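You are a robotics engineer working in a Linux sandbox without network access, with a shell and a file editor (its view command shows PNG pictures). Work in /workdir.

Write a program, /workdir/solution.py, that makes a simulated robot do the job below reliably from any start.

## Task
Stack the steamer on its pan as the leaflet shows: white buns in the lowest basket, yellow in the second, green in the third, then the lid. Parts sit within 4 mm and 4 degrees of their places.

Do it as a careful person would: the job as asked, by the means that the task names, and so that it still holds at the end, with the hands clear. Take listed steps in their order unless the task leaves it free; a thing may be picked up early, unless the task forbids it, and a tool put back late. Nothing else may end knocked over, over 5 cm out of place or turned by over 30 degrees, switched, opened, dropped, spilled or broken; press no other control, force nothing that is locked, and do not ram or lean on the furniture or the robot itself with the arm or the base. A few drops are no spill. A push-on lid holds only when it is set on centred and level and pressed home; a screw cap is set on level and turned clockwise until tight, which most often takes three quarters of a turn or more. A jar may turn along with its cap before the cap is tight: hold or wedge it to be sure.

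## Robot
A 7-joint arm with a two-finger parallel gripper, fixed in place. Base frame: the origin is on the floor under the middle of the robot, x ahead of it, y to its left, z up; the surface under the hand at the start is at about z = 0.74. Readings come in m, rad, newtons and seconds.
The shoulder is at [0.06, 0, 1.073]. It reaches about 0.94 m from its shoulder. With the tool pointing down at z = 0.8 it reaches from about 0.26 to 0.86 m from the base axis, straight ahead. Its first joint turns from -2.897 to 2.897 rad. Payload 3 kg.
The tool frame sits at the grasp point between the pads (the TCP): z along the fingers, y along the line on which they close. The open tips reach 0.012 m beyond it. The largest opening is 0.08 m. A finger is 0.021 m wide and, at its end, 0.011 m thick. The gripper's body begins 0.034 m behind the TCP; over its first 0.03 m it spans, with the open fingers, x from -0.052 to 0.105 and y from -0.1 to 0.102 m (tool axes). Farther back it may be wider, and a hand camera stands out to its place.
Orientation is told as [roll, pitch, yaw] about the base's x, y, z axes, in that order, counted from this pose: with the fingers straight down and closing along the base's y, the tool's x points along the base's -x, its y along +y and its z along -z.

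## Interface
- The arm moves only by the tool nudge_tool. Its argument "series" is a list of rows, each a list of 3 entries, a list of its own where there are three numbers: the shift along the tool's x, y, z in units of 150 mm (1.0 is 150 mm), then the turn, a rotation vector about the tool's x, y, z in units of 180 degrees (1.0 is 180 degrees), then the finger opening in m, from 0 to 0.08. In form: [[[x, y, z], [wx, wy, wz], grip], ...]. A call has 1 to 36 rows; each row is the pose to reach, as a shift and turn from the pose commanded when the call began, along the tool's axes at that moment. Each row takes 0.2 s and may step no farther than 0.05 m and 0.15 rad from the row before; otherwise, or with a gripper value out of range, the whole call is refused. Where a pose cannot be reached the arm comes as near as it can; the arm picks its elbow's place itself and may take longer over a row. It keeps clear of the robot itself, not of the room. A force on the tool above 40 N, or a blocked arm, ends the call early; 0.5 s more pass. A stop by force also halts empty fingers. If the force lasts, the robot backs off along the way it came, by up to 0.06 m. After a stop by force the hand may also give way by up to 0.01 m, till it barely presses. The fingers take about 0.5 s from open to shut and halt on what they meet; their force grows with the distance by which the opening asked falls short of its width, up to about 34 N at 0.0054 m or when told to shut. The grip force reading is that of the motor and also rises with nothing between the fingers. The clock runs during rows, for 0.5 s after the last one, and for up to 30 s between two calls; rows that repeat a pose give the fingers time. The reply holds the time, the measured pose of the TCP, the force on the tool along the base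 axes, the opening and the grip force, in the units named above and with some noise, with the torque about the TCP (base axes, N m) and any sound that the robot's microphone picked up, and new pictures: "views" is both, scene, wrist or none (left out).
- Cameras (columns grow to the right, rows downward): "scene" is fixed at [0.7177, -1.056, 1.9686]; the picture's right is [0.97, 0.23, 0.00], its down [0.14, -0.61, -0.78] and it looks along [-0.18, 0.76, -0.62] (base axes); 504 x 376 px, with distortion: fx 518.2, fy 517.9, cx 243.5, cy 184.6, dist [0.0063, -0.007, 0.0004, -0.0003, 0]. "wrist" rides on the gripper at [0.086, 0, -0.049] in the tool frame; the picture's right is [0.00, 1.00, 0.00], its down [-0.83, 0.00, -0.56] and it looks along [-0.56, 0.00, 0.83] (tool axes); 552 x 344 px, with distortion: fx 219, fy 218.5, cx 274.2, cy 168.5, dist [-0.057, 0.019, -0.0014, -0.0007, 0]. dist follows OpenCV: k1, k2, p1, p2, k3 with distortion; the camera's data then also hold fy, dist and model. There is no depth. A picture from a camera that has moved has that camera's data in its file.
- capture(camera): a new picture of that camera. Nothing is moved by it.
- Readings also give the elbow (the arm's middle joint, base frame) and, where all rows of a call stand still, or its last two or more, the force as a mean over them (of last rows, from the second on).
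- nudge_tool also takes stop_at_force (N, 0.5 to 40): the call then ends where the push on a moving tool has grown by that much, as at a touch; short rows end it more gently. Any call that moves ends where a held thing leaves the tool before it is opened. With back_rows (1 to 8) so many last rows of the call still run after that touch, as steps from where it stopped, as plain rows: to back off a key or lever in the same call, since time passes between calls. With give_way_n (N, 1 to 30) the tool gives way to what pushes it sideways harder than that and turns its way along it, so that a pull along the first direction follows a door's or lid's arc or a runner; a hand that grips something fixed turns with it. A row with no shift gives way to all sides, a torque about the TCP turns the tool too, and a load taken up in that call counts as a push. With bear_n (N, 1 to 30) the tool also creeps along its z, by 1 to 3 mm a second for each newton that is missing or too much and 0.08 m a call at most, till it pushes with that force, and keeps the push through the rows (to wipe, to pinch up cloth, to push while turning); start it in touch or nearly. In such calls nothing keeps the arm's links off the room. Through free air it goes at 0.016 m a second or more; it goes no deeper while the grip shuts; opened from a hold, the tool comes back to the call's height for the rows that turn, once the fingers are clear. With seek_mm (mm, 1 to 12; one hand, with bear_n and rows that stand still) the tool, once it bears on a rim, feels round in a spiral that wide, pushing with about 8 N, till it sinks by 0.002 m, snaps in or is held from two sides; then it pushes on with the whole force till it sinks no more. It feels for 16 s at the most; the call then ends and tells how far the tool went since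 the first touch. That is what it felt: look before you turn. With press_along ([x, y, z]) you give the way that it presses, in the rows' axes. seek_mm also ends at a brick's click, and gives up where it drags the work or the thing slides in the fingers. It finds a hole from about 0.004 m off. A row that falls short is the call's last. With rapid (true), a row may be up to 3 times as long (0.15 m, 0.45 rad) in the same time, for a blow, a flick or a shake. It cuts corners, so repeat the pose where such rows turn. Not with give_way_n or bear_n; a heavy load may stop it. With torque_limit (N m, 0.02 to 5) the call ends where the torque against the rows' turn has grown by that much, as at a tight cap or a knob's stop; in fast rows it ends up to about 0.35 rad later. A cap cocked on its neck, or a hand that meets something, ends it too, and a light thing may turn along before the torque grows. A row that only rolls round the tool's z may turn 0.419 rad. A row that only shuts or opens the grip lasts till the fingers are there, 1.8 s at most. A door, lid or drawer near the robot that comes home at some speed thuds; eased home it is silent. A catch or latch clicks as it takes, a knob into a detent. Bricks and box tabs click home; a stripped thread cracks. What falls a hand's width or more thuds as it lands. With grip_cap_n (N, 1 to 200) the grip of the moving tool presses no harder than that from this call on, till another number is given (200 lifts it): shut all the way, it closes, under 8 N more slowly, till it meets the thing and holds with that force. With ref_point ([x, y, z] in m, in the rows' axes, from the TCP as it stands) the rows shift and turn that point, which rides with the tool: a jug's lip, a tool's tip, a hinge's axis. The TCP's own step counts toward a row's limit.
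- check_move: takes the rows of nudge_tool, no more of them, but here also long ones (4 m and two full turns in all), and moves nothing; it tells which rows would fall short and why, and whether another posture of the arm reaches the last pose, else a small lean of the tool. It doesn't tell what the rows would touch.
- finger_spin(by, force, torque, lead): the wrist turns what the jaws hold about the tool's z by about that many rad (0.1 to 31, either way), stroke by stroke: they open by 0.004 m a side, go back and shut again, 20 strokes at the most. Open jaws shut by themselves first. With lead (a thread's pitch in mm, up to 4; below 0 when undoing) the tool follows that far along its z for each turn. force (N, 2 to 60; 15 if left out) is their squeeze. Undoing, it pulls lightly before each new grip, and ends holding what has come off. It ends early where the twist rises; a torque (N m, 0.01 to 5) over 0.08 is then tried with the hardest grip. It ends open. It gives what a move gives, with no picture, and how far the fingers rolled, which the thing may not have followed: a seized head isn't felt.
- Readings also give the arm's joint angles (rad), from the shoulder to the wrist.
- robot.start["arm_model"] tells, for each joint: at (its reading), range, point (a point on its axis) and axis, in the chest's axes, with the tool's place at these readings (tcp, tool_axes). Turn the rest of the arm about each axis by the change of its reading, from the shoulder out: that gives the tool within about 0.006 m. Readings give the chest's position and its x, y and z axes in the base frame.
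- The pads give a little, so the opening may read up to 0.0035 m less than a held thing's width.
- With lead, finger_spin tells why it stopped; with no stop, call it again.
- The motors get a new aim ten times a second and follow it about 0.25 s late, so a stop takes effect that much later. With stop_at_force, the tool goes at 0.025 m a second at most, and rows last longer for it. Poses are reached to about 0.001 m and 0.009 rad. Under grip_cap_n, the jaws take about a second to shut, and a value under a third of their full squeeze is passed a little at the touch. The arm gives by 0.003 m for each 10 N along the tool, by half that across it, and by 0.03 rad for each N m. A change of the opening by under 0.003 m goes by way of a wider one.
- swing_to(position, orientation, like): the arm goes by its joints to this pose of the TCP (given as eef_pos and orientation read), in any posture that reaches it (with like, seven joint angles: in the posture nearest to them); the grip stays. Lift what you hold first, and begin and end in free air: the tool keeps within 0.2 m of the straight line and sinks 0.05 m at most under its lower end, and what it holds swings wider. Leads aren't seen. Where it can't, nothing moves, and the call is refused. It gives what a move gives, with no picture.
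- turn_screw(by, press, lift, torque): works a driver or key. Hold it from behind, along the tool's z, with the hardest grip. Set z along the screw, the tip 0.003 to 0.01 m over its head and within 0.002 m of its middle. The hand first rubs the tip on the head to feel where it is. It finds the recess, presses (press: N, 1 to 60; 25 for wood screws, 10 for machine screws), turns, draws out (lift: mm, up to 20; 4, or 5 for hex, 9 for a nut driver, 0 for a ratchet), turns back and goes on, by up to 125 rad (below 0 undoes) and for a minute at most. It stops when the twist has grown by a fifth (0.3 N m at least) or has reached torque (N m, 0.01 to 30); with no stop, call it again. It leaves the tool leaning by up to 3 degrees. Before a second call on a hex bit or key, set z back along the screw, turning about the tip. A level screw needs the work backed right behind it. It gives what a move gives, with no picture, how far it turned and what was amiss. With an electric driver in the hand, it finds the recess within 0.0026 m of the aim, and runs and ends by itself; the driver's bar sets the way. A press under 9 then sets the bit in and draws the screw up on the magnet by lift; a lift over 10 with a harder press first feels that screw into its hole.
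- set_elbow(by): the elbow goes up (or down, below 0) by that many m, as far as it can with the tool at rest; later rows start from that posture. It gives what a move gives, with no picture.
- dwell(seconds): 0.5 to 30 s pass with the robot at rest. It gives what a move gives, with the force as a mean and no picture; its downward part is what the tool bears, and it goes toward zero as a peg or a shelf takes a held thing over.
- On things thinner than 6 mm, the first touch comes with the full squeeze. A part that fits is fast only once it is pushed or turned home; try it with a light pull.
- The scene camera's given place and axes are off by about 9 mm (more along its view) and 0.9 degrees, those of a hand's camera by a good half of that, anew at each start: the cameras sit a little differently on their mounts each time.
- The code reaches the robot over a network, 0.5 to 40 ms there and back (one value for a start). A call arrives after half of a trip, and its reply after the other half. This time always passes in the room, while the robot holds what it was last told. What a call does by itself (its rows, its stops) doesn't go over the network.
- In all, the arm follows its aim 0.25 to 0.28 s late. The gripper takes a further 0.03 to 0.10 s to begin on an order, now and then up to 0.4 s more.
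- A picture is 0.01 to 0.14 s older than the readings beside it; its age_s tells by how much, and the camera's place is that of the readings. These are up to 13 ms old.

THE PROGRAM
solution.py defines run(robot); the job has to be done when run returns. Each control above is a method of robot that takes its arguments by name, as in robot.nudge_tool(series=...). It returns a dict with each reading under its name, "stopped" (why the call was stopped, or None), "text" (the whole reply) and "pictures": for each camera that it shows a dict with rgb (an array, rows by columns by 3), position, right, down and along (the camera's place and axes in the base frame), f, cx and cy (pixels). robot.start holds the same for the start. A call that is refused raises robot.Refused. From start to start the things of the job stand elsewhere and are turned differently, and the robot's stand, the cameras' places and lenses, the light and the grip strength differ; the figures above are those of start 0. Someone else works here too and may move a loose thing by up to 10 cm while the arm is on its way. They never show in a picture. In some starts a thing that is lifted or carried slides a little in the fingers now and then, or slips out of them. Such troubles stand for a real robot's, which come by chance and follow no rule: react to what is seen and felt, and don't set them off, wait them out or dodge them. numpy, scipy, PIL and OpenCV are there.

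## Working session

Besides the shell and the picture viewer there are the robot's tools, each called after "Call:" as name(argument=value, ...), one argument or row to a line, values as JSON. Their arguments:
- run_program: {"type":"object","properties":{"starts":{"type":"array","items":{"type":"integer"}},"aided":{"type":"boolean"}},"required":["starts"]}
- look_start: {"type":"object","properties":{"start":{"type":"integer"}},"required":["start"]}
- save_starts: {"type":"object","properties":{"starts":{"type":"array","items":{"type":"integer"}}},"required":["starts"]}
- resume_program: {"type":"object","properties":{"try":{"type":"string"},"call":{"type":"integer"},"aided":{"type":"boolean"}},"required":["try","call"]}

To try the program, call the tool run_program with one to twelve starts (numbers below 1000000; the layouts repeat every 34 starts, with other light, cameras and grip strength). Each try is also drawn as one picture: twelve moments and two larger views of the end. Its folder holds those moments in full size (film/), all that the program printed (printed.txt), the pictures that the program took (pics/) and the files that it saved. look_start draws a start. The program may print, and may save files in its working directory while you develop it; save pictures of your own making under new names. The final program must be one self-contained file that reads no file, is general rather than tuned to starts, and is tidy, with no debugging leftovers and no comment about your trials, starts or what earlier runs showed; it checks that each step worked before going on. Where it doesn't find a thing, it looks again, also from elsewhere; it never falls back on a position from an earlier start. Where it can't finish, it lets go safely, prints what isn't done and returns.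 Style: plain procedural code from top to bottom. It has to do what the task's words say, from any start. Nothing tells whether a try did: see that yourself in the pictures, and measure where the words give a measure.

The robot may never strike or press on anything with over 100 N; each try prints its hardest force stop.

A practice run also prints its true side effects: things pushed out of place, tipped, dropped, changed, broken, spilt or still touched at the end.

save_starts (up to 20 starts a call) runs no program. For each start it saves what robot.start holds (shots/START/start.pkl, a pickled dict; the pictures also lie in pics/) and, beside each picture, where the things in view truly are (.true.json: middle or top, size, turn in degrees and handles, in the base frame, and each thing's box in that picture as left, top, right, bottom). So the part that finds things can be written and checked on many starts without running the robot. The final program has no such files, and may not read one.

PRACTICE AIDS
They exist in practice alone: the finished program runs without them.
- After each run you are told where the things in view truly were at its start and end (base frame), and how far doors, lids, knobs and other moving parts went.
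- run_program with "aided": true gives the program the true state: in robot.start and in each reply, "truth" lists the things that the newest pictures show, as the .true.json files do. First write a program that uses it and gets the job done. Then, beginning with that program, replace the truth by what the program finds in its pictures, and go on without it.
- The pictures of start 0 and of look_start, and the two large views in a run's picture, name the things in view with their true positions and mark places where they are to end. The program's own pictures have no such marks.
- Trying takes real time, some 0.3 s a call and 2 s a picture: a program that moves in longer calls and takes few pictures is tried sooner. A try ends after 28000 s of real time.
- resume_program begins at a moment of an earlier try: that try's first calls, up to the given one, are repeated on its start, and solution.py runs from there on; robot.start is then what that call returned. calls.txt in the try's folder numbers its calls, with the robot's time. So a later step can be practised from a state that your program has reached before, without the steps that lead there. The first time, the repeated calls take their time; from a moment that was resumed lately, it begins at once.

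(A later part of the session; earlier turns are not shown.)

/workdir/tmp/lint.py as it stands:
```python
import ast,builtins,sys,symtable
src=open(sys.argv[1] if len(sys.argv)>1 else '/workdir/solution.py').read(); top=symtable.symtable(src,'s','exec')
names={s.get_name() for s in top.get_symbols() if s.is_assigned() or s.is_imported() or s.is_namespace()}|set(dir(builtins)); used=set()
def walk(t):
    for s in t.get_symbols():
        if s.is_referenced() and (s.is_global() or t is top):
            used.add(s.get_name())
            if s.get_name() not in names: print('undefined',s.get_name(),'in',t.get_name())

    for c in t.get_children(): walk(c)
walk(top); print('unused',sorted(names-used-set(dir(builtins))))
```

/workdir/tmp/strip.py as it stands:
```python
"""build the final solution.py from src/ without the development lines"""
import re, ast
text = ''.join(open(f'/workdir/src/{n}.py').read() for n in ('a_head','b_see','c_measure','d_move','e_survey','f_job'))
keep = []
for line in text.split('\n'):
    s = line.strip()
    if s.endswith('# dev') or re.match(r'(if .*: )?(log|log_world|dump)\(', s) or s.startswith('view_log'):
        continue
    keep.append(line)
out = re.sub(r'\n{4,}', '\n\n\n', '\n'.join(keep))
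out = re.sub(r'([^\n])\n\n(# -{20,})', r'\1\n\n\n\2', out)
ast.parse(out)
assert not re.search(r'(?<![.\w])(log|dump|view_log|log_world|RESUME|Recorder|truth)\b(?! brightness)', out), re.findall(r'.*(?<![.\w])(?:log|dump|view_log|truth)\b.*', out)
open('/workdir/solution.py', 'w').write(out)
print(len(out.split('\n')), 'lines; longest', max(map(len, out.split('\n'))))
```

```bash
cd /workdir && python3 tmp/strip.py && python3 tmp/lint.py; a=$(grep -n "^def tool_axes" solution.py | cut -d: -f1); b=$(grep -n "the arm and what it could touch" solution.py | cut -d: -f1); sed -n "$((a+3)),$((a+330))p" solution.py
```

```text
1789 lines; longest 120
unused ['run']


# ---------------------------------------------------------------- pictures

def white_balance(picture):
    """Gains that take out the colour cast of a picture from above, in which the least warm parts are grey."""
    rgb = blur(picture["rgb"].astype(np.float32), 2)
    red, green, blue = rgb[(rgb.max(axis=2) < 245) & (rgb.mean(axis=2) > 30)].T + 1
    return np.float32([np.percentile(green / red, 75), 1, np.percentile(green / blue, 25)])


def make_view(picture, tcp, opening):
    """A hand camera picture as log brightness and colour ratios, with the fingers masked."""
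    raw = picture["rgb"].astype(np.float32)
    rgb = raw * world["gains"]
    glare = np.clip((raw.max(axis=2) - 243) / 12, 0, 1)
    logs = np.log(rgb + glare[..., None] * (raw - rgb) + 6)
    left, _, right = np.linalg.svd(np.array([picture[k] for k in ("right", "down", "along")]).T)
    axes = left @ right
    tool = axes @ np.array([[0, 1, 0], [-CAMERA_ALONG[2], 0, CAMERA_ALONG[0]], CAMERA_ALONG])
    view = {
        "tool": tool,
        "rgb": rgb,
        "given": (tcp + tool @ CAMERA_AT, axes),
        "lens": np.array([[picture["f"], 0, picture["cx"]], [0, picture["fy"], picture["cy"]], [0, 0, 1]]),
        "dist": np.array(picture["dist"], float),
        "light": np.log(rgb.mean(axis=2) + 6),
        "red": logs[..., 0] - logs[..., 1],
        "yellow": logs[..., 1] - logs[..., 2],
    }
    free = np.zeros(rgb.shape[:2], np.uint8)
    free[2:-2, 2:-2] = 1
    for side in (-1, 1):
        corners = [(x, side * (opening / 2 + y), z) for x in (-0.014, 0.014)
                   for y, z in ((-0.003, 0.015), (0.014, 0.015), (-0.003, -0.05), (0.034, -0.05))]
        pixels = project(view, tcp + np.array(corners) @ tool.T)
        cv2.fillConvexPoly(free, cv2.convexHull(np.round(pixels).astype(np.int32)), 0)
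    view["free"] = free.astype(np.float32)
    return view


def camera(view, mount=None):
    """Place and axes of the camera, corrected by the measured error of its mount."""
    mount = world["mount"] if mount is None else mount
    place, axes = view["given"]
    return place + axes @ mount[:3], axes @ turn(mount[3:])


def project(view, points, mount=None):
    place, axes = camera(view, mount)
    local = (points - place) @ axes
    depth = np.maximum(local[..., 2], 1e-3)
    x, y = np.clip(local[..., 0] / depth, -4, 4), np.clip(local[..., 1] / depth, -4, 4)
    k1, k2, p1, p2, k3 = view["dist"]
    r2 = x * x + y * y
    scale = 1 + np.minimum(r2, 3) * (k1 + np.minimum(r2, 3) * (k2 + np.minimum(r2, 3) * k3))
    bent = np.stack([x * scale + 2 * p1 * x * y + p2 * (r2 + 2 * x * x),
                     y * scale + p1 * (r2 + 2 * y * y) + 2 * p2 * x * y], -1)
    return bent * np.diag(view["lens"])[:2] + view["lens"][:2, 2]


def sample(image, pixels):
    flat = pixels.reshape(-1, 2)
    values = ndimage.map_coordinates(image, [flat[:, 1], flat[:, 0]], order=1)
    return values.reshape(pixels.shape[:-1])


def plane_grid(middle, half, step, axes=np.eye(3)):
    """Points of a square patch of a plane; rows run along its y, columns along its x."""
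    ticks = np.arange(-round(half / step), round(half / step) + 1) * step
    return middle + ticks[None, :, None] * axes[:, 0] + ticks[:, None, None] * axes[:, 1]


def patch(middle, half, axes=np.eye(3)):
    """Places to try, a millimetre apart."""
    return plane_grid(middle, half, 0.001, axes).reshape(-1, 3)


def flatten(view, grid, *channels):
    """The picture's channels as they would lie on the grid's plane."""
    pixels = project(view, grid).astype(np.float32)
    return [cv2.remap(view[name], pixels, None, cv2.INTER_LINEAR, borderMode=cv2.BORDER_REPLICATE)
            for name in channels]


def blur(image, sigma):
    return cv2.GaussianBlur(image, (0, 0), sigma)


def ring_mean(image, inner, outer, step, weight=None):
    """Mean over a ring round each cell, optionally weighted by a function of the angle."""
    ticks = np.arange(-int(outer / step) - 1, int(outer / step) + 2) * step
    x, y = np.meshgrid(ticks, ticks)
    ring = ((np.hypot(x, y) >= inner) & (np.hypot(x, y) <= outer)).astype(np.float32)
    kernel = ring / ring.sum() * (weight(np.arctan2(y, x)) if weight else 1)
    return cv2.filter2D(image, -1, kernel.astype(np.float32))


def peaks(score, least, size):
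    cells = np.argwhere((score == ndimage.maximum_filter(score, size)) & (score > least))
    return sorted(map(tuple, cells), key=lambda cell: -score[cell])


def tan_share(red, yellow):
    """How much a colour is that of bamboo, from 0 to 1."""
    return np.clip((yellow - 0.16) / 0.14, 0, 1) * np.clip((1.05 - yellow) / 0.15, 0, 1) * (red > -0.03)


def bun_colour(view, middle):
    """The kind of bun that has the colour seen round this point, if any. Glare pales it, so the deepest tints count."""
    pixels = project(view, middle + np.r_[circle(0.011, 0, 16), circle(0.016, 0, 16)])
    red, yellow = sample(view["red"], pixels), sample(view["yellow"], pixels)
    if np.median(yellow) < 0.28:
        return "white" if abs(np.median(red)) < 0.16 else None
    if np.percentile(red, 25) < -0.05:
        return "green" if np.median(yellow) > 0.35 else None
    return "yellow" if np.percentile(yellow - red, 85) > 0.57 and 0.03 < np.percentile(red, 85) < 0.5 else None


# ---------------------------------------------------------------- finding things from above

def spot_things(view, level):
    """Rough places of the pan, baskets, lid and buns that stand at this level: (kind, place, score)."""
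    step = 0.0025
    eye = camera(view)[0]
    half = min(0.6, 1.25 * (eye[2] - level))
    found = []

    def layer(height):
        grid = plane_grid(np.array([eye[0], eye[1], level + height]), half, step)
        return (grid, *flatten(view, grid, "light", "red", "yellow", "free"))

    def note(kind, point, score):
        if apart(point, eye) < half and apart(point, (0, 0)) > 0.25:
            found.append((kind, np.array([point[0], point[1], level]), float(score)))

    grid, light, red, yellow, free = layer(BASKET_H)
    tan = tan_share(red, yellow) * free
    score = ring_mean(tan, 0.071, 0.080, step) - 0.7 * ring_mean(tan + 0.5 - 0.5 * free, 0.085, 0.092, step)
    hollow = 1 - ring_mean(tan, 0, 0.066, step)
    for cell in peaks(score * (hollow > 0.25), 0.45, 31):
        note("basket", grid[cell], score[cell])

    grid, light, red, yellow, free = layer(LID_H)
    tan = tan_share(red, yellow) * free
    filled = ring_mean(tan, 0, 0.072, step)
    score = filled - ring_mean(tan + 0.5 - 0.5 * free, 0.079, 0.088, step)
    for cell in peaks(score * (filled > 0.85), 0.45, 31):
        note("lid", grid[cell], score[cell])

    grid, light, red, yellow, free = layer(PAN_H)
    gy, gx = np.gradient(blur(light, 0.7))
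    power = gx * gx + gy * gy + 0.03 ** 2
    grey = free * (blur(yellow, 1) < 0.25)
    score = (ring_mean(grey * (gx * gx - gy * gy) / power, 0.072, 0.083, step, lambda a: np.cos(2 * a))
             + ring_mean(grey * 2 * gx * gy / power, 0.072, 0.083, step, lambda a: np.sin(2 * a)))
    for cell in peaks(score * (ring_mean(grey, 0.06, 0.08, step) > 0.8), 0.3, 31):
        note("pan", grid[cell], score[cell])

    grid, light, red, yellow, free = layer(BUN_H / 2)
    whole = ring_mean(free, 0, BUN_R, step) > 0.95
    for channel, scale, kinds in ((yellow, 0.5, COLOURS[1:]), (light, 0.4, COLOURS[:1])):
        soft = blur(channel, 1)
        around = np.sort([np.roll(soft, (round(-y / step), round(-x / step)), (0, 1))
                          for x, y, _ in circle(0.034, 0, 12)], axis=0)
        inside = ring_mean(channel, 0, 0.019, step)
        rise = np.minimum(inside - around[-3], 2 * (inside - around[-2]) + 0.1) / scale
        for cell in peaks(np.where(whole & (rise > 0.3), ring_mean(channel, 0, BUN_R, step), -9), -8, 13):
            colour = bun_colour(view, grid[cell])
            if colour in kinds:
                note(colour, grid[cell], min(rise[cell], 1))
    return found


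def mosaic(views, height, step):
    """Brightness on a level plane round the pan, blended from all views; NaN where unseen."""
    grid = plane_grid(world["pan"]["p"] + height * UP, 0.7, step)
    total, weights = 0, 0
    for view in views:
        view["inside"] = cv2.distanceTransform(view["free"].astype(np.uint8), cv2.DIST_L2, 3)
        light, inside = flatten(view, grid, "light", "inside")
        steepness = -unit(grid - camera(view)[0])[..., 2]
        weight = np.minimum(inside, 40) * steepness ** 8
        total, weights = total + weight * (light - np.median(view["light"])), weights + weight
    return grid, np.where(weights > 0.05, total / np.maximum(weights, 1e-6), np.nan).astype(np.float32)


def match_outline(views, edges, yaws, step):
    """Best (score, place, yaw) of a shape given by edges: (height, brighter point, darker point)."""
    margin = int(0.3 / step)
    layers = {height: mosaic(views, height, step) for height in {edge[0] for edge in edges}}
    grid = layers[edges[0][0]][0]
    padded = {height: np.pad(light, margin, constant_values=np.nan) for height, (_, light) in layers.items()}

    def shifted(height, point, yaw):
        column, row = margin + np.round(turn_z(yaw)[:2, :2] @ point / step).astype(int)
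        return padded[height][row:row + len(grid), column:column + len(grid)]

    best = (-1, None, None)
    for yaw in yaws:
        score = np.zeros(grid.shape[:2], np.float32)
        for height, bright, dark in edges:
            contrast = shifted(height, bright, yaw) - shifted(height, dark, yaw)
            score += cv2.patchNaNs(np.clip(contrast, -0.3, 0.3), 0.05)
        score = blur(score, 0.8) / (0.3 * len(edges))
        cell = np.unravel_index(score.argmax(), score.shape)
        if score[cell] > best[0]:
            best = (float(score[cell]), np.array([*grid[cell][:2], world["table"]]), float(yaw))
    return best


def find_tray(views):
    """The tray, by its dark square rim."""
    edges = [(TRAY_H, side @ [TRAY_HALF + 0.005, along], side @ [TRAY_HALF - 0.003, along])
             for side in all_turns(4)[:, :2, :2] for along in np.linspace(-0.095, 0.095, 7)]
    score, place, yaw = match_outline(views, edges, np.radians(np.arange(0, 90, 2)), 0.0025)
    return {"p": place, "R": turn_z(yaw)} if score > 0.6 else None


def find_leaflet(views):
    """The middle of the leaflet's lower edge; the leaflet leans back along its x."""
    edges = [(0, np.array([0.008, along]), np.array([-0.008, along])) for along in np.linspace(-0.195, 0.195, 10)]
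    for height, side in itertools.product((0, 0.025, 0.05, 0.075, 0.1), (-1, 1)):
        back = max(height * np.tan(LEAFLET_LEAN), 0.01)
        edges.append((height, np.array([back, side * (LEAFLET_HALF - 0.006)]),
                      np.array([back, side * (LEAFLET_HALF + 0.012)])))
    yaws = azimuth_of(world["pan"]["p"]) + np.radians(np.arange(-60, 61, 2))
    score, place, yaw = match_outline(views, edges, yaws, 0.005)
    return {"p": place, "R": turn_z(yaw)} if score > 0.6 else None


# ---------------------------------------------------------------- measuring from close by

def moved_by(place, axes, change):
    """A pose after a shift and a turn (six numbers, base axes)."""
    return place + change[:3], turn(change[3:]) @ axes


def find_holes(view, place, axes):
    """Pixels of the dark holes in a liner that lies about at this basket pose."""
    step = 0.0005
    grid = plane_grid(place + LINER_H * axes[:, 2], 0.085, step, axes)
    light, yellow, free = flatten(view, grid, "light", "yellow", "free")
    paper = blur(light - 0.5 * yellow, 2.8)
    dark = blur(paper, 6.5) - paper
    holes = []
    for row, column in peaks(dark * ndimage.minimum_filter(free, 17), 0.03, 13):
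        around = np.array([column, row]) + circle(0.006 / step, 0, 16)[:, :2]
        if around.min() < 0 or around.max() > len(grid) - 1:
            continue
        ring = sample(paper, around)
        if ring.min() - paper[row, column] < max(0.06, 0.8 * np.ptp(ring)) or sample(yellow, around).mean() > 0.4:
            continue
        point = grid[row, column].copy()
        for axis, (a, b, c) in enumerate((dark[row, column - 1:column + 2], dark[row - 1:row + 2, column])):
            point += axes[:, axis] * step * (a - c) / (2 * (a - 2 * b + c))
        holes.append(point)
    return project(view, np.array(holes).reshape(-1, 3))


def on_liner(view, pixels, place, axes):
    """Where the pixels' rays meet the liner, in the basket's own x and y."""
    eye, camera_axes = camera(view)
    flat = cv2.undistortPointsIter(pixels.reshape(-1, 1, 2), view["lens"], view["dist"], None, None, (3, 20, 1e-8))
    rays = np.c_[flat.reshape(-1, 2), np.ones(len(pixels))] @ camera_axes.T @ axes
    start = (eye - place) @ axes
    return (start + rays * (LINER_H - start[2]) / rays[:, 2:])[:, :2]


def pair_holes(view, pixels, place, axes, within):
    """The liner's holes that were seen, and their pixels."""
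    gaps = np.linalg.norm(on_liner(view, pixels, place, axes)[:, None] - LINER_HOLES[:, :2], axis=2)
    close = gaps.min(axis=1) < within
    return LINER_HOLES[gaps.argmin(axis=1)[close]], pixels[close]


def fit_liner(view, pixels, place, axes):
    """Refine a basket's pose on the holes seen: (holes that fit, place, axes)."""
    for within in (0.005, 0.003, 0.0015):
        holes, seen = pair_holes(view, pixels, place, axes, within)
        if len(holes) < 7:
            return 0, place, axes

        def errors(change):
            p, R = moved_by(place, axes, change)
            return np.r_[(project(view, p + holes @ R.T) - seen).ravel(), change[3:]]

        change = least_squares(errors, np.zeros(6), loss="soft_l1", f_scale=0.5, x_scale=0.01, max_nfev=25).x
        place, axes = moved_by(place, axes, change)
    return len(pair_holes(view, pixels, place, axes, 0.0006)[0]), place, axes


def measure_basket(view, guesses, least=14):
    """A basket's full pose from its liner, starting from the nearest of some guessed poses."""
    shifts = np.array(list(itertools.product(np.arange(-4, 5) * 0.003, repeat=2)))
    best = (0, None, None)
    for place, axes in guesses:
        pixels = find_holes(view, place, axes)
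        if len(pixels) < least:
            continue
        points = on_liner(view, pixels, place, axes)[None] - shifts[:, None]
        tries = []
        for yaw in np.radians(np.arange(-30, 30, 5)):
            gaps = np.linalg.norm(points[:, :, None] - (LINER_HOLES @ turn_z(yaw).T)[:, :2], axis=3).min(axis=2)
            score = np.exp(-0.5 * (gaps / 0.0025) ** 2).sum(axis=1)
            tries += [(score[i], yaw, i) for i in np.argsort(-score)[:2]]
        for _, yaw, i in sorted(tries, reverse=True)[:4]:
            fit = fit_liner(view, pixels, place + axes[:, :2] @ shifts[i], axes @ turn_z(yaw))
            best = max(best, fit, key=lambda result: result[0])
        if best[0] >= max(least, 0.8 * len(pixels)):
            break
    if best[0] < least:
        return None
    pixels = find_holes(view, *best[1:])
    count, place, axes = fit_liner(view, pixels, *best[1:])
    return (place, axes) if count >= max(least, 0.55 * len(pixels)) else None


def read_stitches(view, place, axes):
    """The liner repeats every 60 degrees; pick the turn that puts the collar's triple stitches on the axes."""
    eye = camera(view)[0]
    across = STITCH_PITCH / 2 * np.arange(-3, 4) + np.radians(np.arange(-1.5, 1.6, 0.5))[:, None]
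    darkness = np.zeros(3)
    for sixth, quarter in itertools.product(range(3), range(4)):
        angle = sixth * np.pi / 3 + quarter * np.pi / 2
        collar = RIM_R * heading(angle + across)[:, :, None] + np.linspace(0.039, 0.047, 7)[:, None] * UP
        points = place + collar @ axes.T
        pixels = project(view, points)
```

```bash
cd /workdir && a=$(grep -n "^def tool_axes" solution.py | cut -d: -f1); b=$(grep -n "the arm and what it could touch" solution.py | cut -d: -f1); sed -n "$((a+331)),${b}p" solution.py
```

```text
        if unit(eye - points[3, 3, 3]) @ axes @ heading(angle) > 0.2 and sample(view["free"], pixels).min() > 0.5:
            light = sample(view["light"], pixels).mean(axis=2)
            lines = (light[:, :-1:2] + light[:, 2::2]) / 2 - light[:, 1::2]
            darkness[sixth] = max(darkness[sixth], lines.min(axis=1).max())
    return axes @ turn_z(darkness.argmax() * np.pi / 3) if darkness.max() > 0.06 else None


def edges_in(view, tint, signed=True):
    """The picture's edges: how fast a tint fades along the columns and rows, and whether the sign counts."""
    bright = ndimage.maximum_filter(view["rgb"].mean(axis=2), 9) + 6
    rows, columns = np.gradient(blur(view["rgb"] @ np.float32(TINTS[tint]), 0.7))
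    free = ndimage.minimum_filter(view["free"], 3)
    return -columns * free / bright, -rows * free / bright, signed


def edge_strength(edges, pixels, normals):
    strength = sample(edges[0], pixels) * normals[..., 0] + sample(edges[1], pixels) * normals[..., 1]
    return strength if edges[2] else np.abs(strength)


def outline(view, shapes, place, axes):
    """The points of some shapes that lie on their outlines in the picture, and the normals there."""
    normals = circle(1, 0)[:, :2]
    points = [shape[(project(view, place + shape @ axes.T) @ normals.T).argmax(axis=0)] for shape in shapes]
    return np.concatenate(points), np.tile(normals, (len(shapes), 1))


def outline_score(view, edges, shapes, places, axes):
    """How well the outlines lie on edges at each of the places, up to 1."""
    points, normals = outline(view, shapes, places.mean(axis=0), axes)
    pixels = project(view, places[:, None] + points @ axes.T)
    return np.tanh(edge_strength(edges, pixels, normals) / 0.04).mean(axis=1)


def fit_outline(view, edges, shapes, place, axes, freedoms=np.eye(6)[:2]):
    """Refine a pose on the edges nearby: (place, axes, share of the outline that fits).

    Each freedom is a shift and a turn, six numbers.
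    """
    share = 0.0
    for half in (10, 7):
        offsets = np.arange(-half, half + 1) / 4
        points, normals = outline(view, shapes, place, axes)
        pixels = project(view, place + points @ axes.T)
        beside = np.array([-1.5, 0, 1.5])[:, None, None, None] * (normals[:, None, ::-1] * [1, -1])
        across = pixels[:, None] + offsets[:, None] * normals[:, None]
        strength = edge_strength(edges, across + beside, normals[:, None]).mean(axis=0)
        top = strength.argmax(axis=1)
        free = sample(view["free"], across).min(axis=1) > 0.99
        clear = free & (top > 0) & (top < 2 * half) & (strength.max(axis=1) > 0.008)
        if clear.sum() < 12:
            return place, axes, 0.0
        aim = ((pixels * normals).sum(axis=1) + offsets[top])[clear]

        def errors(amounts):
            p, R = moved_by(place, axes, amounts @ freedoms)
            misses = (project(view, p + points[clear] @ R.T) * normals[clear]).sum(axis=1) - aim
            return np.r_[misses, amounts @ freedoms * [100, 100, 100, 5, 5, 5]]

        fit = least_squares(errors, np.zeros(len(freedoms)), loss="cauchy", f_scale=0.8, x_scale=0.01, max_nfev=25)
        place, axes = moved_by(place, axes, fit.x @ freedoms)
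        share = np.sum(np.abs(fit.fun[:-6]) < 1.2) / free.sum()
    return place, axes, share


def find_outline(view, edges, shapes, place, axes, reach, freedoms=np.eye(6)[:2]):
    """Search along the first two freedoms, then fit along all."""
    places = patch(place, reach, freedoms[:2, :3].T)
    best = outline_score(view, edges, shapes, places, axes).argmax()
    return fit_outline(view, edges, shapes, places[best], axes, freedoms)


def pleat_score(view, places):
    """How clearly the pleats of an upright bun show at each of the places, up to about 0.6."""
    radii = np.arange(0.007, 0.0211, 0.002)
    heights = np.interp(radii, *BUN_PROFILE[:3:-1].T)
    points = np.array([circle(r, h, 4 * PLEATS) @ turn_z(PLEAT_TWIST * r).T for r, h in zip(radii, heights)])
    facing = (unit(points - BUN_WAIST * UP) * unit(camera(view)[0] - places.mean(axis=0) - points)).sum(axis=-1) > 0.25
    pixels = project(view, places[:, None, None] + points)
    light = sample(view["light"], pixels)
    ripple = np.tanh((light - (np.roll(light, 2, -1) + np.roll(light, -2, -1)) / 2) / 0.04)
    ripple *= facing * (sample(view["free"], pixels) > 0.5)
    in_step = np.abs((ripple * 1j ** np.arange(4 * PLEATS)).sum(axis=(1, 2)))
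    return in_step / np.sqrt(facing.sum() * ((ripple ** 2).sum(axis=(1, 2)) + 0.02 * facing.sum()))


def bun_surface():
    return np.concatenate([circle(radius, height) for radius, height in BUN_PROFILE])


def middle_of(bun):
    return bun["p"] + BUN_WAIST * bun["R"][:, 2]


def is_toppled(thing):
    return thing["kind"] in COLOURS and tilt_of(thing["R"]) > 0.5


def resting(spots, axes):
    """The places of a bun with these axes that rests with its middle over the spots."""
    return spots - ((bun_surface() - BUN_WAIST * UP) @ axes[2]).min() * UP - BUN_WAIST * axes[:, 2]


def on_paper(spots):
    return spots[0, 2] > world["table"] + 2 * TRAY_FLOOR


def fit_bun(view, colour, spots, turns):
    """The bun that fits best over one of the spots, at one of the turns: (bun, share of its outline that fits)."""
    faint = colour == "white" and (on_paper(spots) or tilt_of(turns[-1]) > 0)
    edges, shapes, tries = edges_in(view, colour, signed=not faint), [bun_surface()], []
    for axes in turns:
        places = resting(spots, axes)
        score = outline_score(view, edges, shapes, places, axes)
        if faint and tilt_of(axes) == 0:
            score += pleat_score(view, places)
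        tries.append((score.max(), places[score.argmax()], axes))
    fits = [fit_outline(view, edges, shapes, place, axes) for _, place, axes in sorted(tries, key=lambda t: -t[0])[:6]]
    place, axes, share = max(fits, key=lambda fit: fit[2])
    bun = {"kind": colour, "p": place, "R": axes}
    return bun, share if bun_colour(view, middle_of(bun)) == colour else 0.0


def measure_bun(view, colour, spots, likely=np.eye(3)):
    """A bun that lies over one of the spots, upright or toppled, or None."""
    bun, share = fit_bun(view, colour, spots, [likely])
    pleats = pleat_score(view, patch(bun["p"], 0.002)).max() if not is_toppled(bun) else 0
    if share > 0.85 or (share > 0.3 and pleats > 0.27):
        return bun
    found = bun if share > 0.6 else None
    for tilts, least in ((BUN_RESTS, 0.58), (BUN_LEANS, 0.65)):
        turns = [axes for tilt in tilts for axes in all_turns(24 if tilt < 3 else 1, turn([0, tilt, 0]))]
        other, other_share = fit_bun(view, colour, spots, [np.eye(3)] + turns)
        if other_share > max(share + 0.1, least + 0.14 * on_paper(spots)):
            found, share = other, other_share
        if found and share > 0.75:
            break
    return found


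def measure_toppled(views, colour, spots, likely):
    """A toppled bun in the pose that suits several views, or None. One outline alone can fit more than one pose."""
    shapes, tries = [bun_surface()], []
    edges = [edges_in(view, colour, signed=colour != "white") for view in views]
    turns = [axes for tilt in np.radians(np.arange(32, 180, 10)) for axes in all_turns(24, turn([0, tilt, 0]))]
    for axes in [likely, np.eye(3), turn([0, np.pi, 0])] + turns:
        places = resting(spots, axes)
        score = np.mean([outline_score(view, seen, shapes, places, axes) for view, seen in zip(views, edges)], axis=0)
        tries.append((score.max() + 0.03 * (axes is likely), axes))
    bun, share = fit_bun(views[-1], colour, spots, [max(tries, key=lambda t: t[0])[1]])
    return bun if share > 0.5 else None


def buns_in(view, basket, colour):
    """The buns that lie in a basket. No hole of the liner shows where one lies."""
    holes = pair_holes(view, find_holes(view, basket["p"], basket["R"]), basket["p"], basket["R"], 0.0015)[1]
    spots = patch(basket["p"] + LINER_H * UP, 0.05)
    middles = project(view, spots + BUN_H / 2 * UP)
    size = 0.015 * view["lens"][0, 0] / np.linalg.norm(spots - camera(view)[0], axis=1)
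    covered = np.linalg.norm(middles[:, None] - holes, axis=2).min(axis=1, initial=np.inf) > size
    spots = spots[covered & (np.linalg.norm((spots - basket["p"])[:, :2], axis=1) < 0.05)]
    buns = []
    while len(buns) < 3 and len(spots) and (bun := measure_bun(view, colour, spots)):
        buns.append(bun)
        spots = spots[np.linalg.norm((spots - middle_of(bun))[:, :2], axis=1) > 0.04]
    return buns


def measure_pan(view, place, reach):
    """The pan's place from its rim, or None."""
    rims = [circle(RIM_R, PAN_H, 144), circle(0.0775, PAN_H, 144)]
    place, _, share = find_outline(view, edges_in(view, "white", signed=False), rims, place, np.eye(3), reach)
    return place if share > 0.4 else None


def read_handles(view, place):
    """The pan's axes, with x along its handles and away from the robot."""
    bar = np.array([[HANDLE_R, y, HANDLE_H] for y in np.linspace(-0.016, 0.016, 7)])
    legs = np.array([[x, side * 0.025, HANDLE_H] for x in (0.092, 0.094, 0.096) for side in (-1, 1)])
    points = np.r_[bar, legs]
    across = np.r_[np.tile([0.007, 0, 0], (len(bar), 1)), np.tile([0, 0.007, 0], (len(legs), 1))]
    yaws = np.radians(np.arange(0, 360, 0.5))
    turns = Rotation.from_rotvec(yaws[:, None] * UP).as_matrix().transpose(0, 2, 1)
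    light = [sample(view["light"], project(view, place + (points + k * across) @ turns)) for k in (-1, 0, 1)]
    darkness = np.clip(np.minimum(light[0], light[2]) - light[1], -0.3, 1).mean(axis=1)
    darkness = ndimage.gaussian_filter1d(darkness[:360] + darkness[360:], 2, mode="wrap")
    yaw = yaws[darkness.argmax()]
    return turn_z(yaw if heading(yaw) @ place > 0 else yaw + np.pi) if darkness.max() > 0.15 else None


def measure_lid(view, place, axes, reach, freedoms=np.eye(6)[:2]):
    """The lid's pose from its outline, turned as its weave runs, or None."""
    shape = [np.r_[circle(LID_R, 0), circle(LID_R, LID_H)]]
    place, axes, share = find_outline(view, edges_in(view, "yellow"), shape, place, axes, reach, freedoms)
    return (place, read_weave(view, place, axes)) if share > 0.45 else None


def read_weave(view, place, axes):
    """The lid's axes, turned by up to 45 degrees so that they run along its weave."""
    step = 0.0005
    grid = plane_grid(place + LID_H * axes[:, 2], 0.065, step, axes)
    light, free = flatten(view, grid, "light", "free")
    local = (grid - place) @ axes
    radius = np.hypot(local[..., 0], local[..., 1])
    woven = (radius > 0.028) & (radius < 0.062) & (ndimage.minimum_filter(free, 9) > 0.5)
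    detail = np.clip(blur(light, 1) - blur(light, 5), -0.08, 0.08)[woven]

    def stripes(angle):
        bins = np.round(local[woven] @ heading(angle) / (2 * step)).astype(int) + 80
        return np.sum(np.bincount(bins, detail) ** 2 / (np.bincount(bins) + 20))

    yaws = np.radians(np.arange(-44.75, 45, 0.5))
    return axes @ turn_z(max(yaws, key=lambda yaw: stripes(yaw) + stripes(yaw + np.pi / 2)))


# ---------------------------------------------------------------- the arm and what it could touch
```

```bash
cd /workdir && cp solution.py tmp/final_055.py && diff tmp/final_050.py solution.py | grep -c '^[<>]'; cat tmp/verify.py
```

```text
33
"""last look into each basket of final-build tries: sheet + measured misses.  usage: verify.py prefix start:x,y,yaw ..."""
import sys, json, glob, os
exec(open('/workdir/tmp/final_048.py').read())
from PIL import Image
def load(js):
    d=json.load(open(js)); d['rgb']=np.array(Image.open(js[:-5]+'.png').convert('RGB'))
    for k in ('position','right','down','along'): d[k]=np.array(d[k])
    return d
def view_of(d):
    ax=np.array([d['right'],d['down'],d['along']]).T
    tool=ax@np.array([[0,1,0],[-CAMERA_ALONG[2],0,CAMERA_ALONG[0]],CAMERA_ALONG])
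    return make_view(d,d['position']-tool@CAMERA_AT,0.08)
tiles=[]
for arg in sys.argv[2:]:
    s,v=arg.split(':'); x,y,yaw=map(float,v.split(','))
    run=glob.glob(f'/workdir/runs/{sys.argv[1]}*_start{s}')[-1]
    P=np.array([x,y,.74]); ax=turn_z(np.radians(yaw+90)); ax=ax if ax[:,0]@P>0 else ax@turn_z(np.pi)
    js=sorted(glob.glob(run+'/pics/*_wrist.json'),key=lambda f:int(os.path.basename(f).split('_')[0]))
    world.update(mount=np.zeros(6),table=.74,gains=white_balance(load(js[1])))
    row=[]; text=[]
    for L,colour in enumerate(COLOURS):
        base=P+(PAN_SEAT+L*BASKET_SEAT)*UP; liner=base+LINER_H*UP; last=None
        for f in js:
            d=json.load(open(f)); eye=np.array(d['position']); a=np.array(d['along'])
            if abs(np.linalg.norm(eye-liner)-.15)<.008 and unit(liner-eye)@a>.97: last=f
        d=load(last); view=view_of(d)
        pose=next(filter(None,(measure_basket(view,[(base+dz*UP,ax@turn_z(np.pi/2))],least=8) for dz in (0,-.004,.004))),None)
        if pose is None: pose=(base,ax); text.append('no liner')
        b={'kind':'basket','p':pose[0],'R':turn_z(yaw_of(pose[1]))}
        goals=b['p']+circle(BUN_RING,LINER_H,3)@ax.T
        buns=buns_in(view,b,colour)
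        text.append(colour[0]+' '+' '.join(f"{1000*min(apart(u['p'],g) for g in goals):.1f}"+('T' if is_toppled(u) else '') for u in buns))
        grid=plane_grid(b['p']+(LINER_H+BUN_WAIST)*UP,.085,.0008,ax)
        img=cv2.remap(d['rgb'],project(view,grid).astype(np.float32),None,cv2.INTER_CUBIC).copy()
        c=len(grid)//2
        for g in circle(BUN_RING,0,3): cv2.circle(img,(int(round(c+g[0]/.0008)),int(round(c+g[1]/.0008))),int((BUN_R+.004)/.0008),(255,0,0),1,cv2.LINE_AA)
        cv2.putText(img,f"{s} #{os.path.basename(last).split('_')[0]}",(3,13),0,.45,(0,0,255),1,cv2.LINE_AA); row.append(img)
    print(s,' | '.join(text)); tiles.append(np.hstack(row))
if len(tiles)%2: tiles.append(tiles[0]*0)
Image.fromarray(np.vstack([np.hstack(tiles[i:i+2]) for i in range(0,len(tiles),2)])).save('/workdir/tmp/a.png')
```

Call:
run_program(
  starts=[274,275,276,277,278,279,280,281,282,283,284,285],
)

```text
start 274: the program ran to its end; ended at 745 s after 414 calls; force stops 0; side effects: none; picture: runs/055_start274/film.png
truly, at the start (base frame, m): steamer pan middle [0.292, 0.384, 0.775], turned -1.0 degrees; steamer basket middle [0.081, 0.374, 0.766], turned -11.0 degrees; white bun middle [0.429, 0.329, 0.756], turned 117.0 degrees; white bun middle [0.53, 0.331, 0.756], turned 174.0 degrees; white bun middle [0.585, 0.57, 0.76], turned 100.0 degrees; steamer basket middle [-0.213, 0.43, 0.766], turned -86.0 degrees; yellow bun middle [0.6, 0.418, 0.76], turned 50.0 degrees; yellow bun middle [0.685, 0.537, 0.756], turned -59.0 degrees; yellow bun middle [0.489, 0.573, 0.76], turned 148.0 degrees; steamer basket middle [0.082, 0.585, 0.766], turned 83.0 degrees; green bun middle [0.625, 0.318, 0.756], turned 178.0 degrees; green bun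 middle [0.504, 0.432, 0.76], turned -92.0 degrees; green bun middle [0.451, 0.668, 0.756], turned 51.0 degrees; woven lid middle [0.301, 0.602, 0.763], turned -8.0 degrees
truly, at the end (base frame, m): steamer pan middle [0.292, 0.384, 0.775], turned -1.0 degrees; steamer basket middle [0.292, 0.385, 0.828], turned -1.0 degrees; steamer basket middle [0.292, 0.385, 0.916], turned 179.0 degrees; steamer basket middle [0.291, 0.385, 0.872], turned -1.0 degrees; woven lid middle [0.292, 0.384, 0.957], turned -1.0 degrees
The steamer is stacked.

start 275: the program ran to its end; ended at 828 s after 467 calls; force stops 0; side effects: none; picture: runs/055_start275/film.png
truly, at the start (base frame, m): steamer pan middle [0.41, 0.297, 0.775], turned -45.0 degrees; white bun middle [0.513, 0.067, 0.756], turned 82.0 degrees; white bun middle [0.815, 0.135, 0.756], turned 51.0 degrees; white bun middle [0.856, 0.251, 0.756], turned 141.0 degrees; steamer basket middle [0.189, 0.684, 0.766], turned 146.0 degrees; yellow bun middle [0.639, -0.012, 0.756], turned -33.0 degrees; yellow bun middle [0.718, 0.199, 0.76], turned -72.0 degrees; yellow bun middle [0.711, 0.372, 0.756], turned -31.0 degrees; steamer basket middle [0.389, 0.551, 0.766], turned 51.0 degrees; green bun middle [0.457, 0.14, 0.756], turned -5.0 degrees; green bun middle [0.619, 0.194, 0.76], turned -143.0 degrees; green bun middle [0.676, 0.288, 0.76], turned -159.0 degrees; woven lid middle [0.569, 0.433, 0.763], turned -35.0 degrees
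truly, at the end (base frame, m): steamer pan middle [0.41, 0.297, 0.775], turned -45.0 degrees; steamer basket middle [0.41, 0.298, 0.828], turned 135.0 degrees; steamer basket middle [0.411, 0.298, 0.916], turned 135.0 degrees; steamer basket middle [0.41, 0.297, 0.872], turned -45.0 degrees; woven lid middle [0.41, 0.298, 0.957], turned -45.0 degrees
Looking again: the basket slipped out.
The steamer is stacked.

start 276: the program ran to its end; ended at 1567 s after 883 calls; force stops 0; side effects: none; picture: runs/055_start276/film.png
truly, at the start (base frame, m): steamer pan middle [0.29, 0.383, 0.775], turned -2.0 degrees; steamer basket middle [0.06, 0.395, 0.766], turned 10.0 degrees; white bun middle [0.44, 0.41, 0.76], turned 0.0 degrees; white bun middle [0.51, 0.479, 0.76], turned 50.0 degrees; white bun middle [0.585, 0.563, 0.76], turned 151.0 degrees; steamer basket middle [-0.17, 0.541, 0.766], turned -131.0 degrees; yellow bun middle [0.566, 0.396, 0.76], turned 59.0 degrees; yellow bun middle [0.648, 0.478, 0.756], turned 120.0 degrees; yellow bun middle [0.545, 0.664, 0.756], turned 76.0 degrees; steamer basket middle [0.064, 0.608, 0.766], turned 177.0 degrees; green bun middle [0.466, 0.308, 0.756], turned -54.0 degrees; green bun middle [0.625, 0.679, 0.756], turned -110.0 degrees; green bun middle [0.492, 0.554, 0.76], turned 1.0 degrees; woven lid middle [0.269, 0.604, 0.763], turned -7.0 degrees
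truly, at the end (base frame, m): steamer pan middle [0.29, 0.383, 0.775], turned -2.0 degrees; steamer basket middle [0.291, 0.384, 0.828], turned -2.0 degrees; steamer basket middle [0.291, 0.384, 0.916], turned 178.0 degrees; steamer basket middle [0.291, 0.384, 0.872], turned 178.0 degrees; green bun middle [0.258, 0.366, 0.916], turned -116.0 degrees; green bun middle [0.7, 0.627, 0.756], turned -110.0 degrees; green bun middle [0.292, 0.42, 0.916], turned 9.0 degrees; woven lid middle [0.269, 0.604, 0.763], turned -7.0 degrees
Looking again: the fingers missed the green bun.
Looking again: the green bun is out of reach or hemmed in.
Looking again: the green bun is out of reach or hemmed in.
Looking again: the green bun is out of reach or hemmed in.
Looking again: the green bun is out of reach or hemmed in.
Looking again: the green bun is out of reach or hemmed in.
Looking again: the green bun is out of reach or hemmed in.
Looking again: the green bun is out of reach or hemmed in.
Looking again: the green bun is out of reach or hemmed in.
Looking again: the green bun is out of reach or hemmed in.
Looking again: the green bun is out of reach or hemmed in.
Looking again: the green bun is out of reach or hemmed in.
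Looking again: the green bun is out of reach or hemmed in.
Looking again: the green bun is out of reach or hemmed in.
Looking again: the green bun is out of reach or hemmed in.
Looking again: the green bun is out of reach or hemmed in.
Looking again: the green bun is out of reach or hemmed in.
Looking again: the green bun is out of reach or hemmed in.
Looking again: the green bun is out of reach or hemmed in.
Not done. Not in place: 1 lid(s), 1 green bun(s).

start 277: the program ran to its end; ended at 848 s after 480 calls; force stops 0; side effects: none; picture: runs/055_start277/film.png
truly, at the start (base frame, m): steamer pan middle [0.445, 0.191, 0.775], turned -45.0 degrees; steamer basket middle [0.277, 0.31, 0.766], turned -31.0 degrees; white bun middle [0.518, 0.004, 0.756], turned -72.0 degrees; white bun middle [0.748, 0.279, 0.756], turned 105.0 degrees; white bun middle [0.781, 0.095, 0.76], turned 55.0 degrees; steamer basket middle [0.263, 0.594, 0.766], turned 145.0 degrees; yellow bun middle [0.597, -0.095, 0.756], turned 39.0 degrees; yellow bun middle [0.795, 0.209, 0.756], turned 43.0 degrees; yellow bun middle [0.725, 0.158, 0.76], turned -43.0 degrees; steamer basket middle [0.436, 0.466, 0.766], turned 48.0 degrees; green bun middle [0.648, 0.032, 0.76], turned -47.0 degrees; green bun middle [0.593, 0.083, 0.76], turned -112.0 degrees; green bun middle [0.814, -0.03, 0.756], turned 177.0 degrees; woven lid middle [0.606, 0.344, 0.763], turned -47.0 degrees
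truly, at the end (base frame, m): steamer pan middle [0.445, 0.191, 0.775], turned -45.0 degrees; steamer basket middle [0.445, 0.191, 0.828], turned -45.0 degrees; steamer basket middle [0.446, 0.192, 0.916], turned 135.0 degrees; steamer basket middle [0.446, 0.191, 0.872], turned 135.0 degrees; woven lid middle [0.446, 0.192, 0.957], turned -45.0 degrees
Looking again: the basket slipped out.
The steamer is stacked.

start 278: the program ran to its end; ended at 772 s after 420 calls; force stops 0; side effects: none; picture: runs/055_start278/film.png
truly, at the start (base frame, m): steamer pan middle [0.438, 0.164, 0.775], turned -51.0 degrees; steamer basket middle [0.28, 0.313, 0.766], turned -44.0 degrees; white bun middle [0.583, 0.095, 0.76], turned -45.0 degrees; white bun middle [0.722, -0.094, 0.756], turned 20.0 degrees; white bun middle [0.781, 0.095, 0.76], turned 55.0 degrees; steamer basket middle [0.225, 0.589, 0.766], turned -57.0 degrees; yellow bun middle [0.653, 0.049, 0.76], turned 53.0 degrees; yellow bun middle [0.905, 0.079, 0.756], turned 101.0 degrees; yellow bun middle [0.706, 0.152, 0.76], turned 65.0 degrees; steamer basket middle [0.422, 0.484, 0.766], turned 52.0 degrees; green bun middle [0.547, -0.011, 0.756], turned 168.0 degrees; green bun middle [0.846, 0.176, 0.756], turned -8.0 degrees; green bun middle [0.78, 0.26, 0.756], turned -35.0 degrees; woven lid middle [0.583, 0.33, 0.763], turned -46.0 degrees
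truly, at the end (base frame, m): steamer pan middle [0.438, 0.164, 0.775], turned -51.0 degrees; steamer basket middle [0.439, 0.164, 0.828], turned -51.0 degrees; steamer basket middle [0.439, 0.165, 0.916], turned -51.0 degrees; steamer basket middle [0.439, 0.165, 0.872], turned -51.0 degrees; woven lid middle [0.438, 0.165, 0.957], turned -51.0 degrees
The steamer is stacked.

start 279: the program ran to its end; ended at 760 s after 428 calls; force stops 0; side effects: none; picture: runs/055_start279/film.png
truly, at the start (base frame, m): steamer pan middle [0.21, 0.443, 0.775], turned -46.0 degrees; steamer basket middle [0.014, 0.572, 0.766], turned -141.0 degrees; white bun middle [0.303, 0.248, 0.756], turned -76.0 degrees; white bun middle [0.59, 0.249, 0.756], turned -131.0 degrees; white bun middle [0.448, 0.406, 0.76], turned -12.0 degrees; steamer basket middle [-0.12, 0.754, 0.766], turned 129.0 degrees; yellow bun middle [0.385, 0.293, 0.76], turned -28.0 degrees; yellow bun middle [0.439, 0.104, 0.756], turned -30.0 degrees; yellow bun middle [0.543, 0.431, 0.756], turned -42.0 degrees; steamer basket middle [0.178, 0.734, 0.766], turned 54.0 degrees; green bun middle [0.375, 0.158, 0.756], turned 49.0 degrees; green bun middle [0.489, 0.525, 0.756], turned 27.0 degrees; green bun middle [0.665, 0.468, 0.756], turned 163.0 degrees; woven lid middle [0.361, 0.596, 0.763], turned -40.0 degrees; bun tray middle [0.435, 0.343, 0.746], turned -45.0 degrees
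truly, at the end (base frame, m): steamer pan middle [0.21, 0.443, 0.775], turned -46.0 degrees; steamer basket middle [0.21, 0.444, 0.828], turned 133.0 degrees; steamer basket middle [0.212, 0.445, 0.916], turned 133.0 degrees; steamer basket middle [0.211, 0.444, 0.872], turned 134.0 degrees; woven lid middle [0.211, 0.445, 0.957], turned -47.0 degrees
truly, parts that move: light switch rocker turns from -7 (shut) to 7 (open) degrees: -7 at the start, -7 to -7 on the way, -7 at the end
The steamer is stacked.

start 280: the program ran to its end; ended at 824 s after 468 calls; force stops 0; side effects: none; picture: runs/055_start280/film.png
truly, at the start (base frame, m): steamer pan middle [0.23, 0.4, 0.775], turned 0.0 degrees; steamer basket middle [0.038, 0.384, 0.766], turned 4.0 degrees; white bun middle [0.362, 0.347, 0.756], turned -115.0 degrees; white bun middle [0.38, 0.464, 0.76], turned -93.0 degrees; white bun middle [0.535, 0.57, 0.76], turned 100.0 degrees; steamer basket middle [-0.192, 0.492, 0.766], turned -50.0 degrees; yellow bun middle [0.47, 0.418, 0.76], turned -78.0 degrees; yellow bun middle [0.553, 0.65, 0.756], turned 129.0 degrees; yellow bun middle [0.462, 0.538, 0.76], turned -66.0 degrees; steamer basket middle [0.038, 0.595, 0.766], turned 83.0 degrees; green bun middle [0.584, 0.322, 0.756], turned 129.0 degrees; green bun middle [0.639, 0.507, 0.756], turned 39.0 degrees; green bun middle [0.425, 0.66, 0.756], turned 180.0 degrees; woven lid middle [0.228, 0.61, 0.763], turned 0.0 degrees; bun tray middle [0.465, 0.5, 0.746], turned 0.0 degrees
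truly, at the end (base frame, m): steamer pan middle [0.23, 0.4, 0.775], turned 0.0 degrees; steamer basket middle [0.23, 0.4, 0.828], turned 0.0 degrees; steamer basket middle [0.23, 0.4, 0.916], turned -180.0 degrees; steamer basket middle [0.23, 0.4, 0.872], turned -180.0 degrees; woven lid middle [0.23, 0.4, 0.957], turned 0.0 degrees
Looking again: the white bun is not where it was.
The steamer is stacked.

start 281: the program ran to its end; ended at 841 s after 472 calls; force stops 0; side effects: none; picture: runs/055_start281/film.png
truly, at the start (base frame, m): steamer pan middle [0.289, 0.399, 0.775], turned -5.0 degrees; steamer basket middle [0.077, 0.36, 0.766], turned 8.0 degrees; white bun middle [0.445, 0.43, 0.76], turned 0.0 degrees; white bun middle [0.673, 0.422, 0.756], turned -168.0 degrees; white bun middle [0.585, 0.57, 0.76], turned 100.0 degrees; steamer basket middle [-0.169, 0.533, 0.766], turned 59.0 degrees; yellow bun middle [0.516, 0.327, 0.756], turned -28.0 degrees; yellow bun middle [0.473, 0.665, 0.756], turned -165.0 degrees; yellow bun middle [0.445, 0.57, 0.76], turned 117.0 degrees; steamer basket middle [0.084, 0.568, 0.766], turned 78.0 degrees; green bun middle [0.609, 0.324, 0.756], turned 146.0 degrees; green bun middle [0.53, 0.445, 0.76], turned 3.0 degrees; green bun middle [0.566, 0.707, 0.756], turned -164.0 degrees; woven lid middle [0.282, 0.617, 0.763], turned 0.0 degrees; bun tray middle [0.515, 0.5, 0.746], turned 0.0 degrees
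truly, at the end (base frame, m): steamer pan middle [0.289, 0.399, 0.775], turned -5.0 degrees; steamer basket middle [0.287, 0.399, 0.828], turned -5.0 degrees; steamer basket middle [0.288, 0.4, 0.916], turned -6.0 degrees; steamer basket middle [0.287, 0.4, 0.872], turned -5.0 degrees; woven lid middle [0.288, 0.4, 0.957], turned -6.0 degrees
Looking again: the white bun is not where it was.
The steamer is stacked.

start 282: the program ran to its end; ended at 1010 s after 585 calls; force stops 0; side effects: none; picture: runs/055_start282/film.png
truly, at the start (base frame, m): steamer pan middle [0.188, 0.425, 0.775], turned -46.0 degrees; steamer basket middle [0.024, 0.578, 0.766], turned -51.0 degrees; white bun middle [0.273, 0.282, 0.756], turned 99.0 degrees; white bun middle [0.435, 0.343, 0.76], turned 5.0 degrees; white bun middle [0.534, 0.343, 0.76], turned 55.0 degrees; steamer basket middle [-0.075, 0.803, 0.766], turned 126.0 degrees; yellow bun middle [0.337, 0.353, 0.76], turned -34.0 degrees; yellow bun middle [0.588, 0.263, 0.756], turned -79.0 degrees; yellow bun middle [0.483, 0.529, 0.756], turned -60.0 degrees; steamer basket middle [0.196, 0.733, 0.766], turned 24.0 degrees; green bun middle [0.397, 0.094, 0.756], turned 78.0 degrees; green bun middle [0.647, 0.413, 0.756], turned 57.0 degrees; green bun middle [0.548, 0.471, 0.756], turned -97.0 degrees; woven lid middle [0.351, 0.584, 0.763], turned -44.0 degrees; bun tray middle [0.435, 0.343, 0.746], turned -45.0 degrees
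truly, at the end (base frame, m): steamer pan middle [0.188, 0.425, 0.775], turned -46.0 degrees; steamer basket middle [0.187, 0.425, 0.828], turned -46.0 degrees; steamer basket middle [0.187, 0.425, 0.916], turned 134.0 degrees; steamer basket middle [0.187, 0.425, 0.872], turned -46.0 degrees; woven lid middle [0.187, 0.424, 0.957], turned -46.0 degrees
truly, parts that move: light switch rocker turns from -7 (shut) to 7 (open) degrees: -7 at the start, -7 to -7 on the way, -7 at the end
Looking again: the basket slipped out.
Looking again: the white bun slipped out.
Looking again: the basket is not where it was.
The steamer is stacked.

start 283: the program ran to its end; ended at 1158 s after 671 calls; force stops 0; side effects: none; picture: runs/055_start283/film.png
truly, at the start (base frame, m): steamer pan middle [0.291, 0.39, 0.775], turned -1.0 degrees; steamer basket middle [0.077, 0.391, 0.766], turned 0.0 degrees; white bun middle [0.425, 0.31, 0.756], turned 26.0 degrees; white bun middle [0.513, 0.342, 0.756], turned 131.0 degrees; white bun middle [0.685, 0.511, 0.756], turned 4.0 degrees; steamer basket middle [-0.154, 0.594, 0.766], turned 107.0 degrees; yellow bun middle [0.515, 0.43, 0.76], turned 17.0 degrees; yellow bun middle [0.623, 0.677, 0.756], turned 89.0 degrees; yellow bun middle [0.434, 0.664, 0.756], turned -95.0 degrees; steamer basket middle [0.075, 0.597, 0.766], turned 83.0 degrees; green bun middle [0.655, 0.41, 0.756], turned 53.0 degrees; green bun middle [0.506, 0.564, 0.76], turned -80.0 degrees; green bun middle [0.551, 0.668, 0.756], turned 13.0 degrees; woven lid middle [0.293, 0.596, 0.763], turned 2.0 degrees; bun tray middle [0.515, 0.5, 0.746], turned 0.0 degrees; leaflet middle [0.326, 0.823, 0.873], turned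 3.0 degrees
truly, at the end (base frame, m): steamer pan middle [0.291, 0.39, 0.775], turned -1.0 degrees; steamer basket middle [0.292, 0.389, 0.828], turned -1.0 degrees; steamer basket middle [0.291, 0.389, 0.916], turned -1.0 degrees; steamer basket middle [0.292, 0.39, 0.872], turned -1.0 degrees; woven lid middle [0.292, 0.39, 0.957], turned -1.0 degrees
Looking again: the basket is not where it was.
Looking again: the basket slipped out.
Looking again: the basket slipped out.
Looking again: the lid does not go down.
The steamer is stacked.

start 284: the program ran to its end; ended at 827 s after 475 calls; force stops 0; side effects: none; picture: runs/055_start284/film.png
truly, at the start (base frame, m): steamer pan middle [0.233, 0.386, 0.775], turned 3.0 degrees; steamer basket middle [0.046, 0.39, 0.766], turned -2.0 degrees; white bun middle [0.407, 0.321, 0.756], turned 114.0 degrees; white bun middle [0.415, 0.512, 0.76], turned -102.0 degrees; white bun middle [0.356, 0.66, 0.756], turned 166.0 degrees; steamer basket middle [-0.204, 0.459, 0.766], turned -141.0 degrees; yellow bun middle [0.38, 0.419, 0.76], turned -164.0 degrees; yellow bun middle [0.632, 0.326, 0.756], turned 158.0 degrees; yellow bun middle [0.418, 0.583, 0.76], turned 74.0 degrees; steamer basket middle [0.024, 0.584, 0.766], turned 84.0 degrees; green bun middle [0.493, 0.299, 0.756], turned 37.0 degrees; green bun middle [0.53, 0.577, 0.76], turned -104.0 degrees; green bun middle [0.478, 0.67, 0.756], turned 151.0 degrees; woven lid middle [0.227, 0.609, 0.763], turned -6.0 degrees; bun tray middle [0.465, 0.5, 0.746], turned 0.0 degrees
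truly, at the end (base frame, m): steamer pan middle [0.233, 0.386, 0.775], turned 3.0 degrees; steamer basket middle [0.232, 0.386, 0.828], turned 3.0 degrees; steamer basket middle [0.232, 0.386, 0.916], turned -177.0 degrees; steamer basket middle [0.232, 0.386, 0.872], turned 4.0 degrees; woven lid middle [0.233, 0.387, 0.957], turned 4.0 degrees
Looking again: the fingers met something on the way to the white bun.
The steamer is stacked.

start 285: the program ran to its end; ended at 823 s after 475 calls; force stops 0; side effects: none; picture: runs/055_start285/film.png
truly, at the start (base frame, m): steamer pan middle [0.284, 0.374, 0.775], turned -44.0 degrees; steamer basket middle [0.087, 0.497, 0.766], turned -48.0 degrees; white bun middle [0.432, 0.232, 0.76], turned -44.0 degrees; white bun middle [0.402, 0.088, 0.756], turned 125.0 degrees; white bun middle [0.602, 0.209, 0.76], turned 129.0 degrees; steamer basket middle [0.076, 0.784, 0.766], turned 115.0 degrees; yellow bun middle [0.482, 0.183, 0.76], turned -27.0 degrees; yellow bun middle [0.312, 0.192, 0.756], turned 107.0 degrees; yellow bun middle [0.572, 0.455, 0.756], turned 56.0 degrees; steamer basket middle [0.262, 0.644, 0.766], turned 45.0 degrees; green bun middle [0.552, 0.133, 0.76], turned -89.0 degrees; green bun middle [0.573, 0.299, 0.76], turned 123.0 degrees; green bun middle [0.718, 0.288, 0.756], turned 10.0 degrees; woven lid middle [0.423, 0.521, 0.763], turned -44.0 degrees; bun tray middle [0.531, 0.233, 0.746], turned -44.0 degrees; leaflet middle [0.629, 0.61, 0.873], turned -47.0 degrees
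truly, at the end (base frame, m): steamer pan middle [0.284, 0.374, 0.775], turned -44.0 degrees; steamer basket middle [0.284, 0.374, 0.872], turned -44.0 degrees; steamer basket middle [0.283, 0.375, 0.916], turned 137.0 degrees; steamer basket middle [0.284, 0.375, 0.828], turned -43.0 degrees; woven lid middle [0.284, 0.375, 0.957], turned -43.0 degrees
truly, parts that move: light switch rocker turns from -7 (shut) to 7 (open) degrees: -7 at the start, -7 to -7 on the way, -7 at the end
Looking again: the basket is not where it was.
The steamer is stacked.
```

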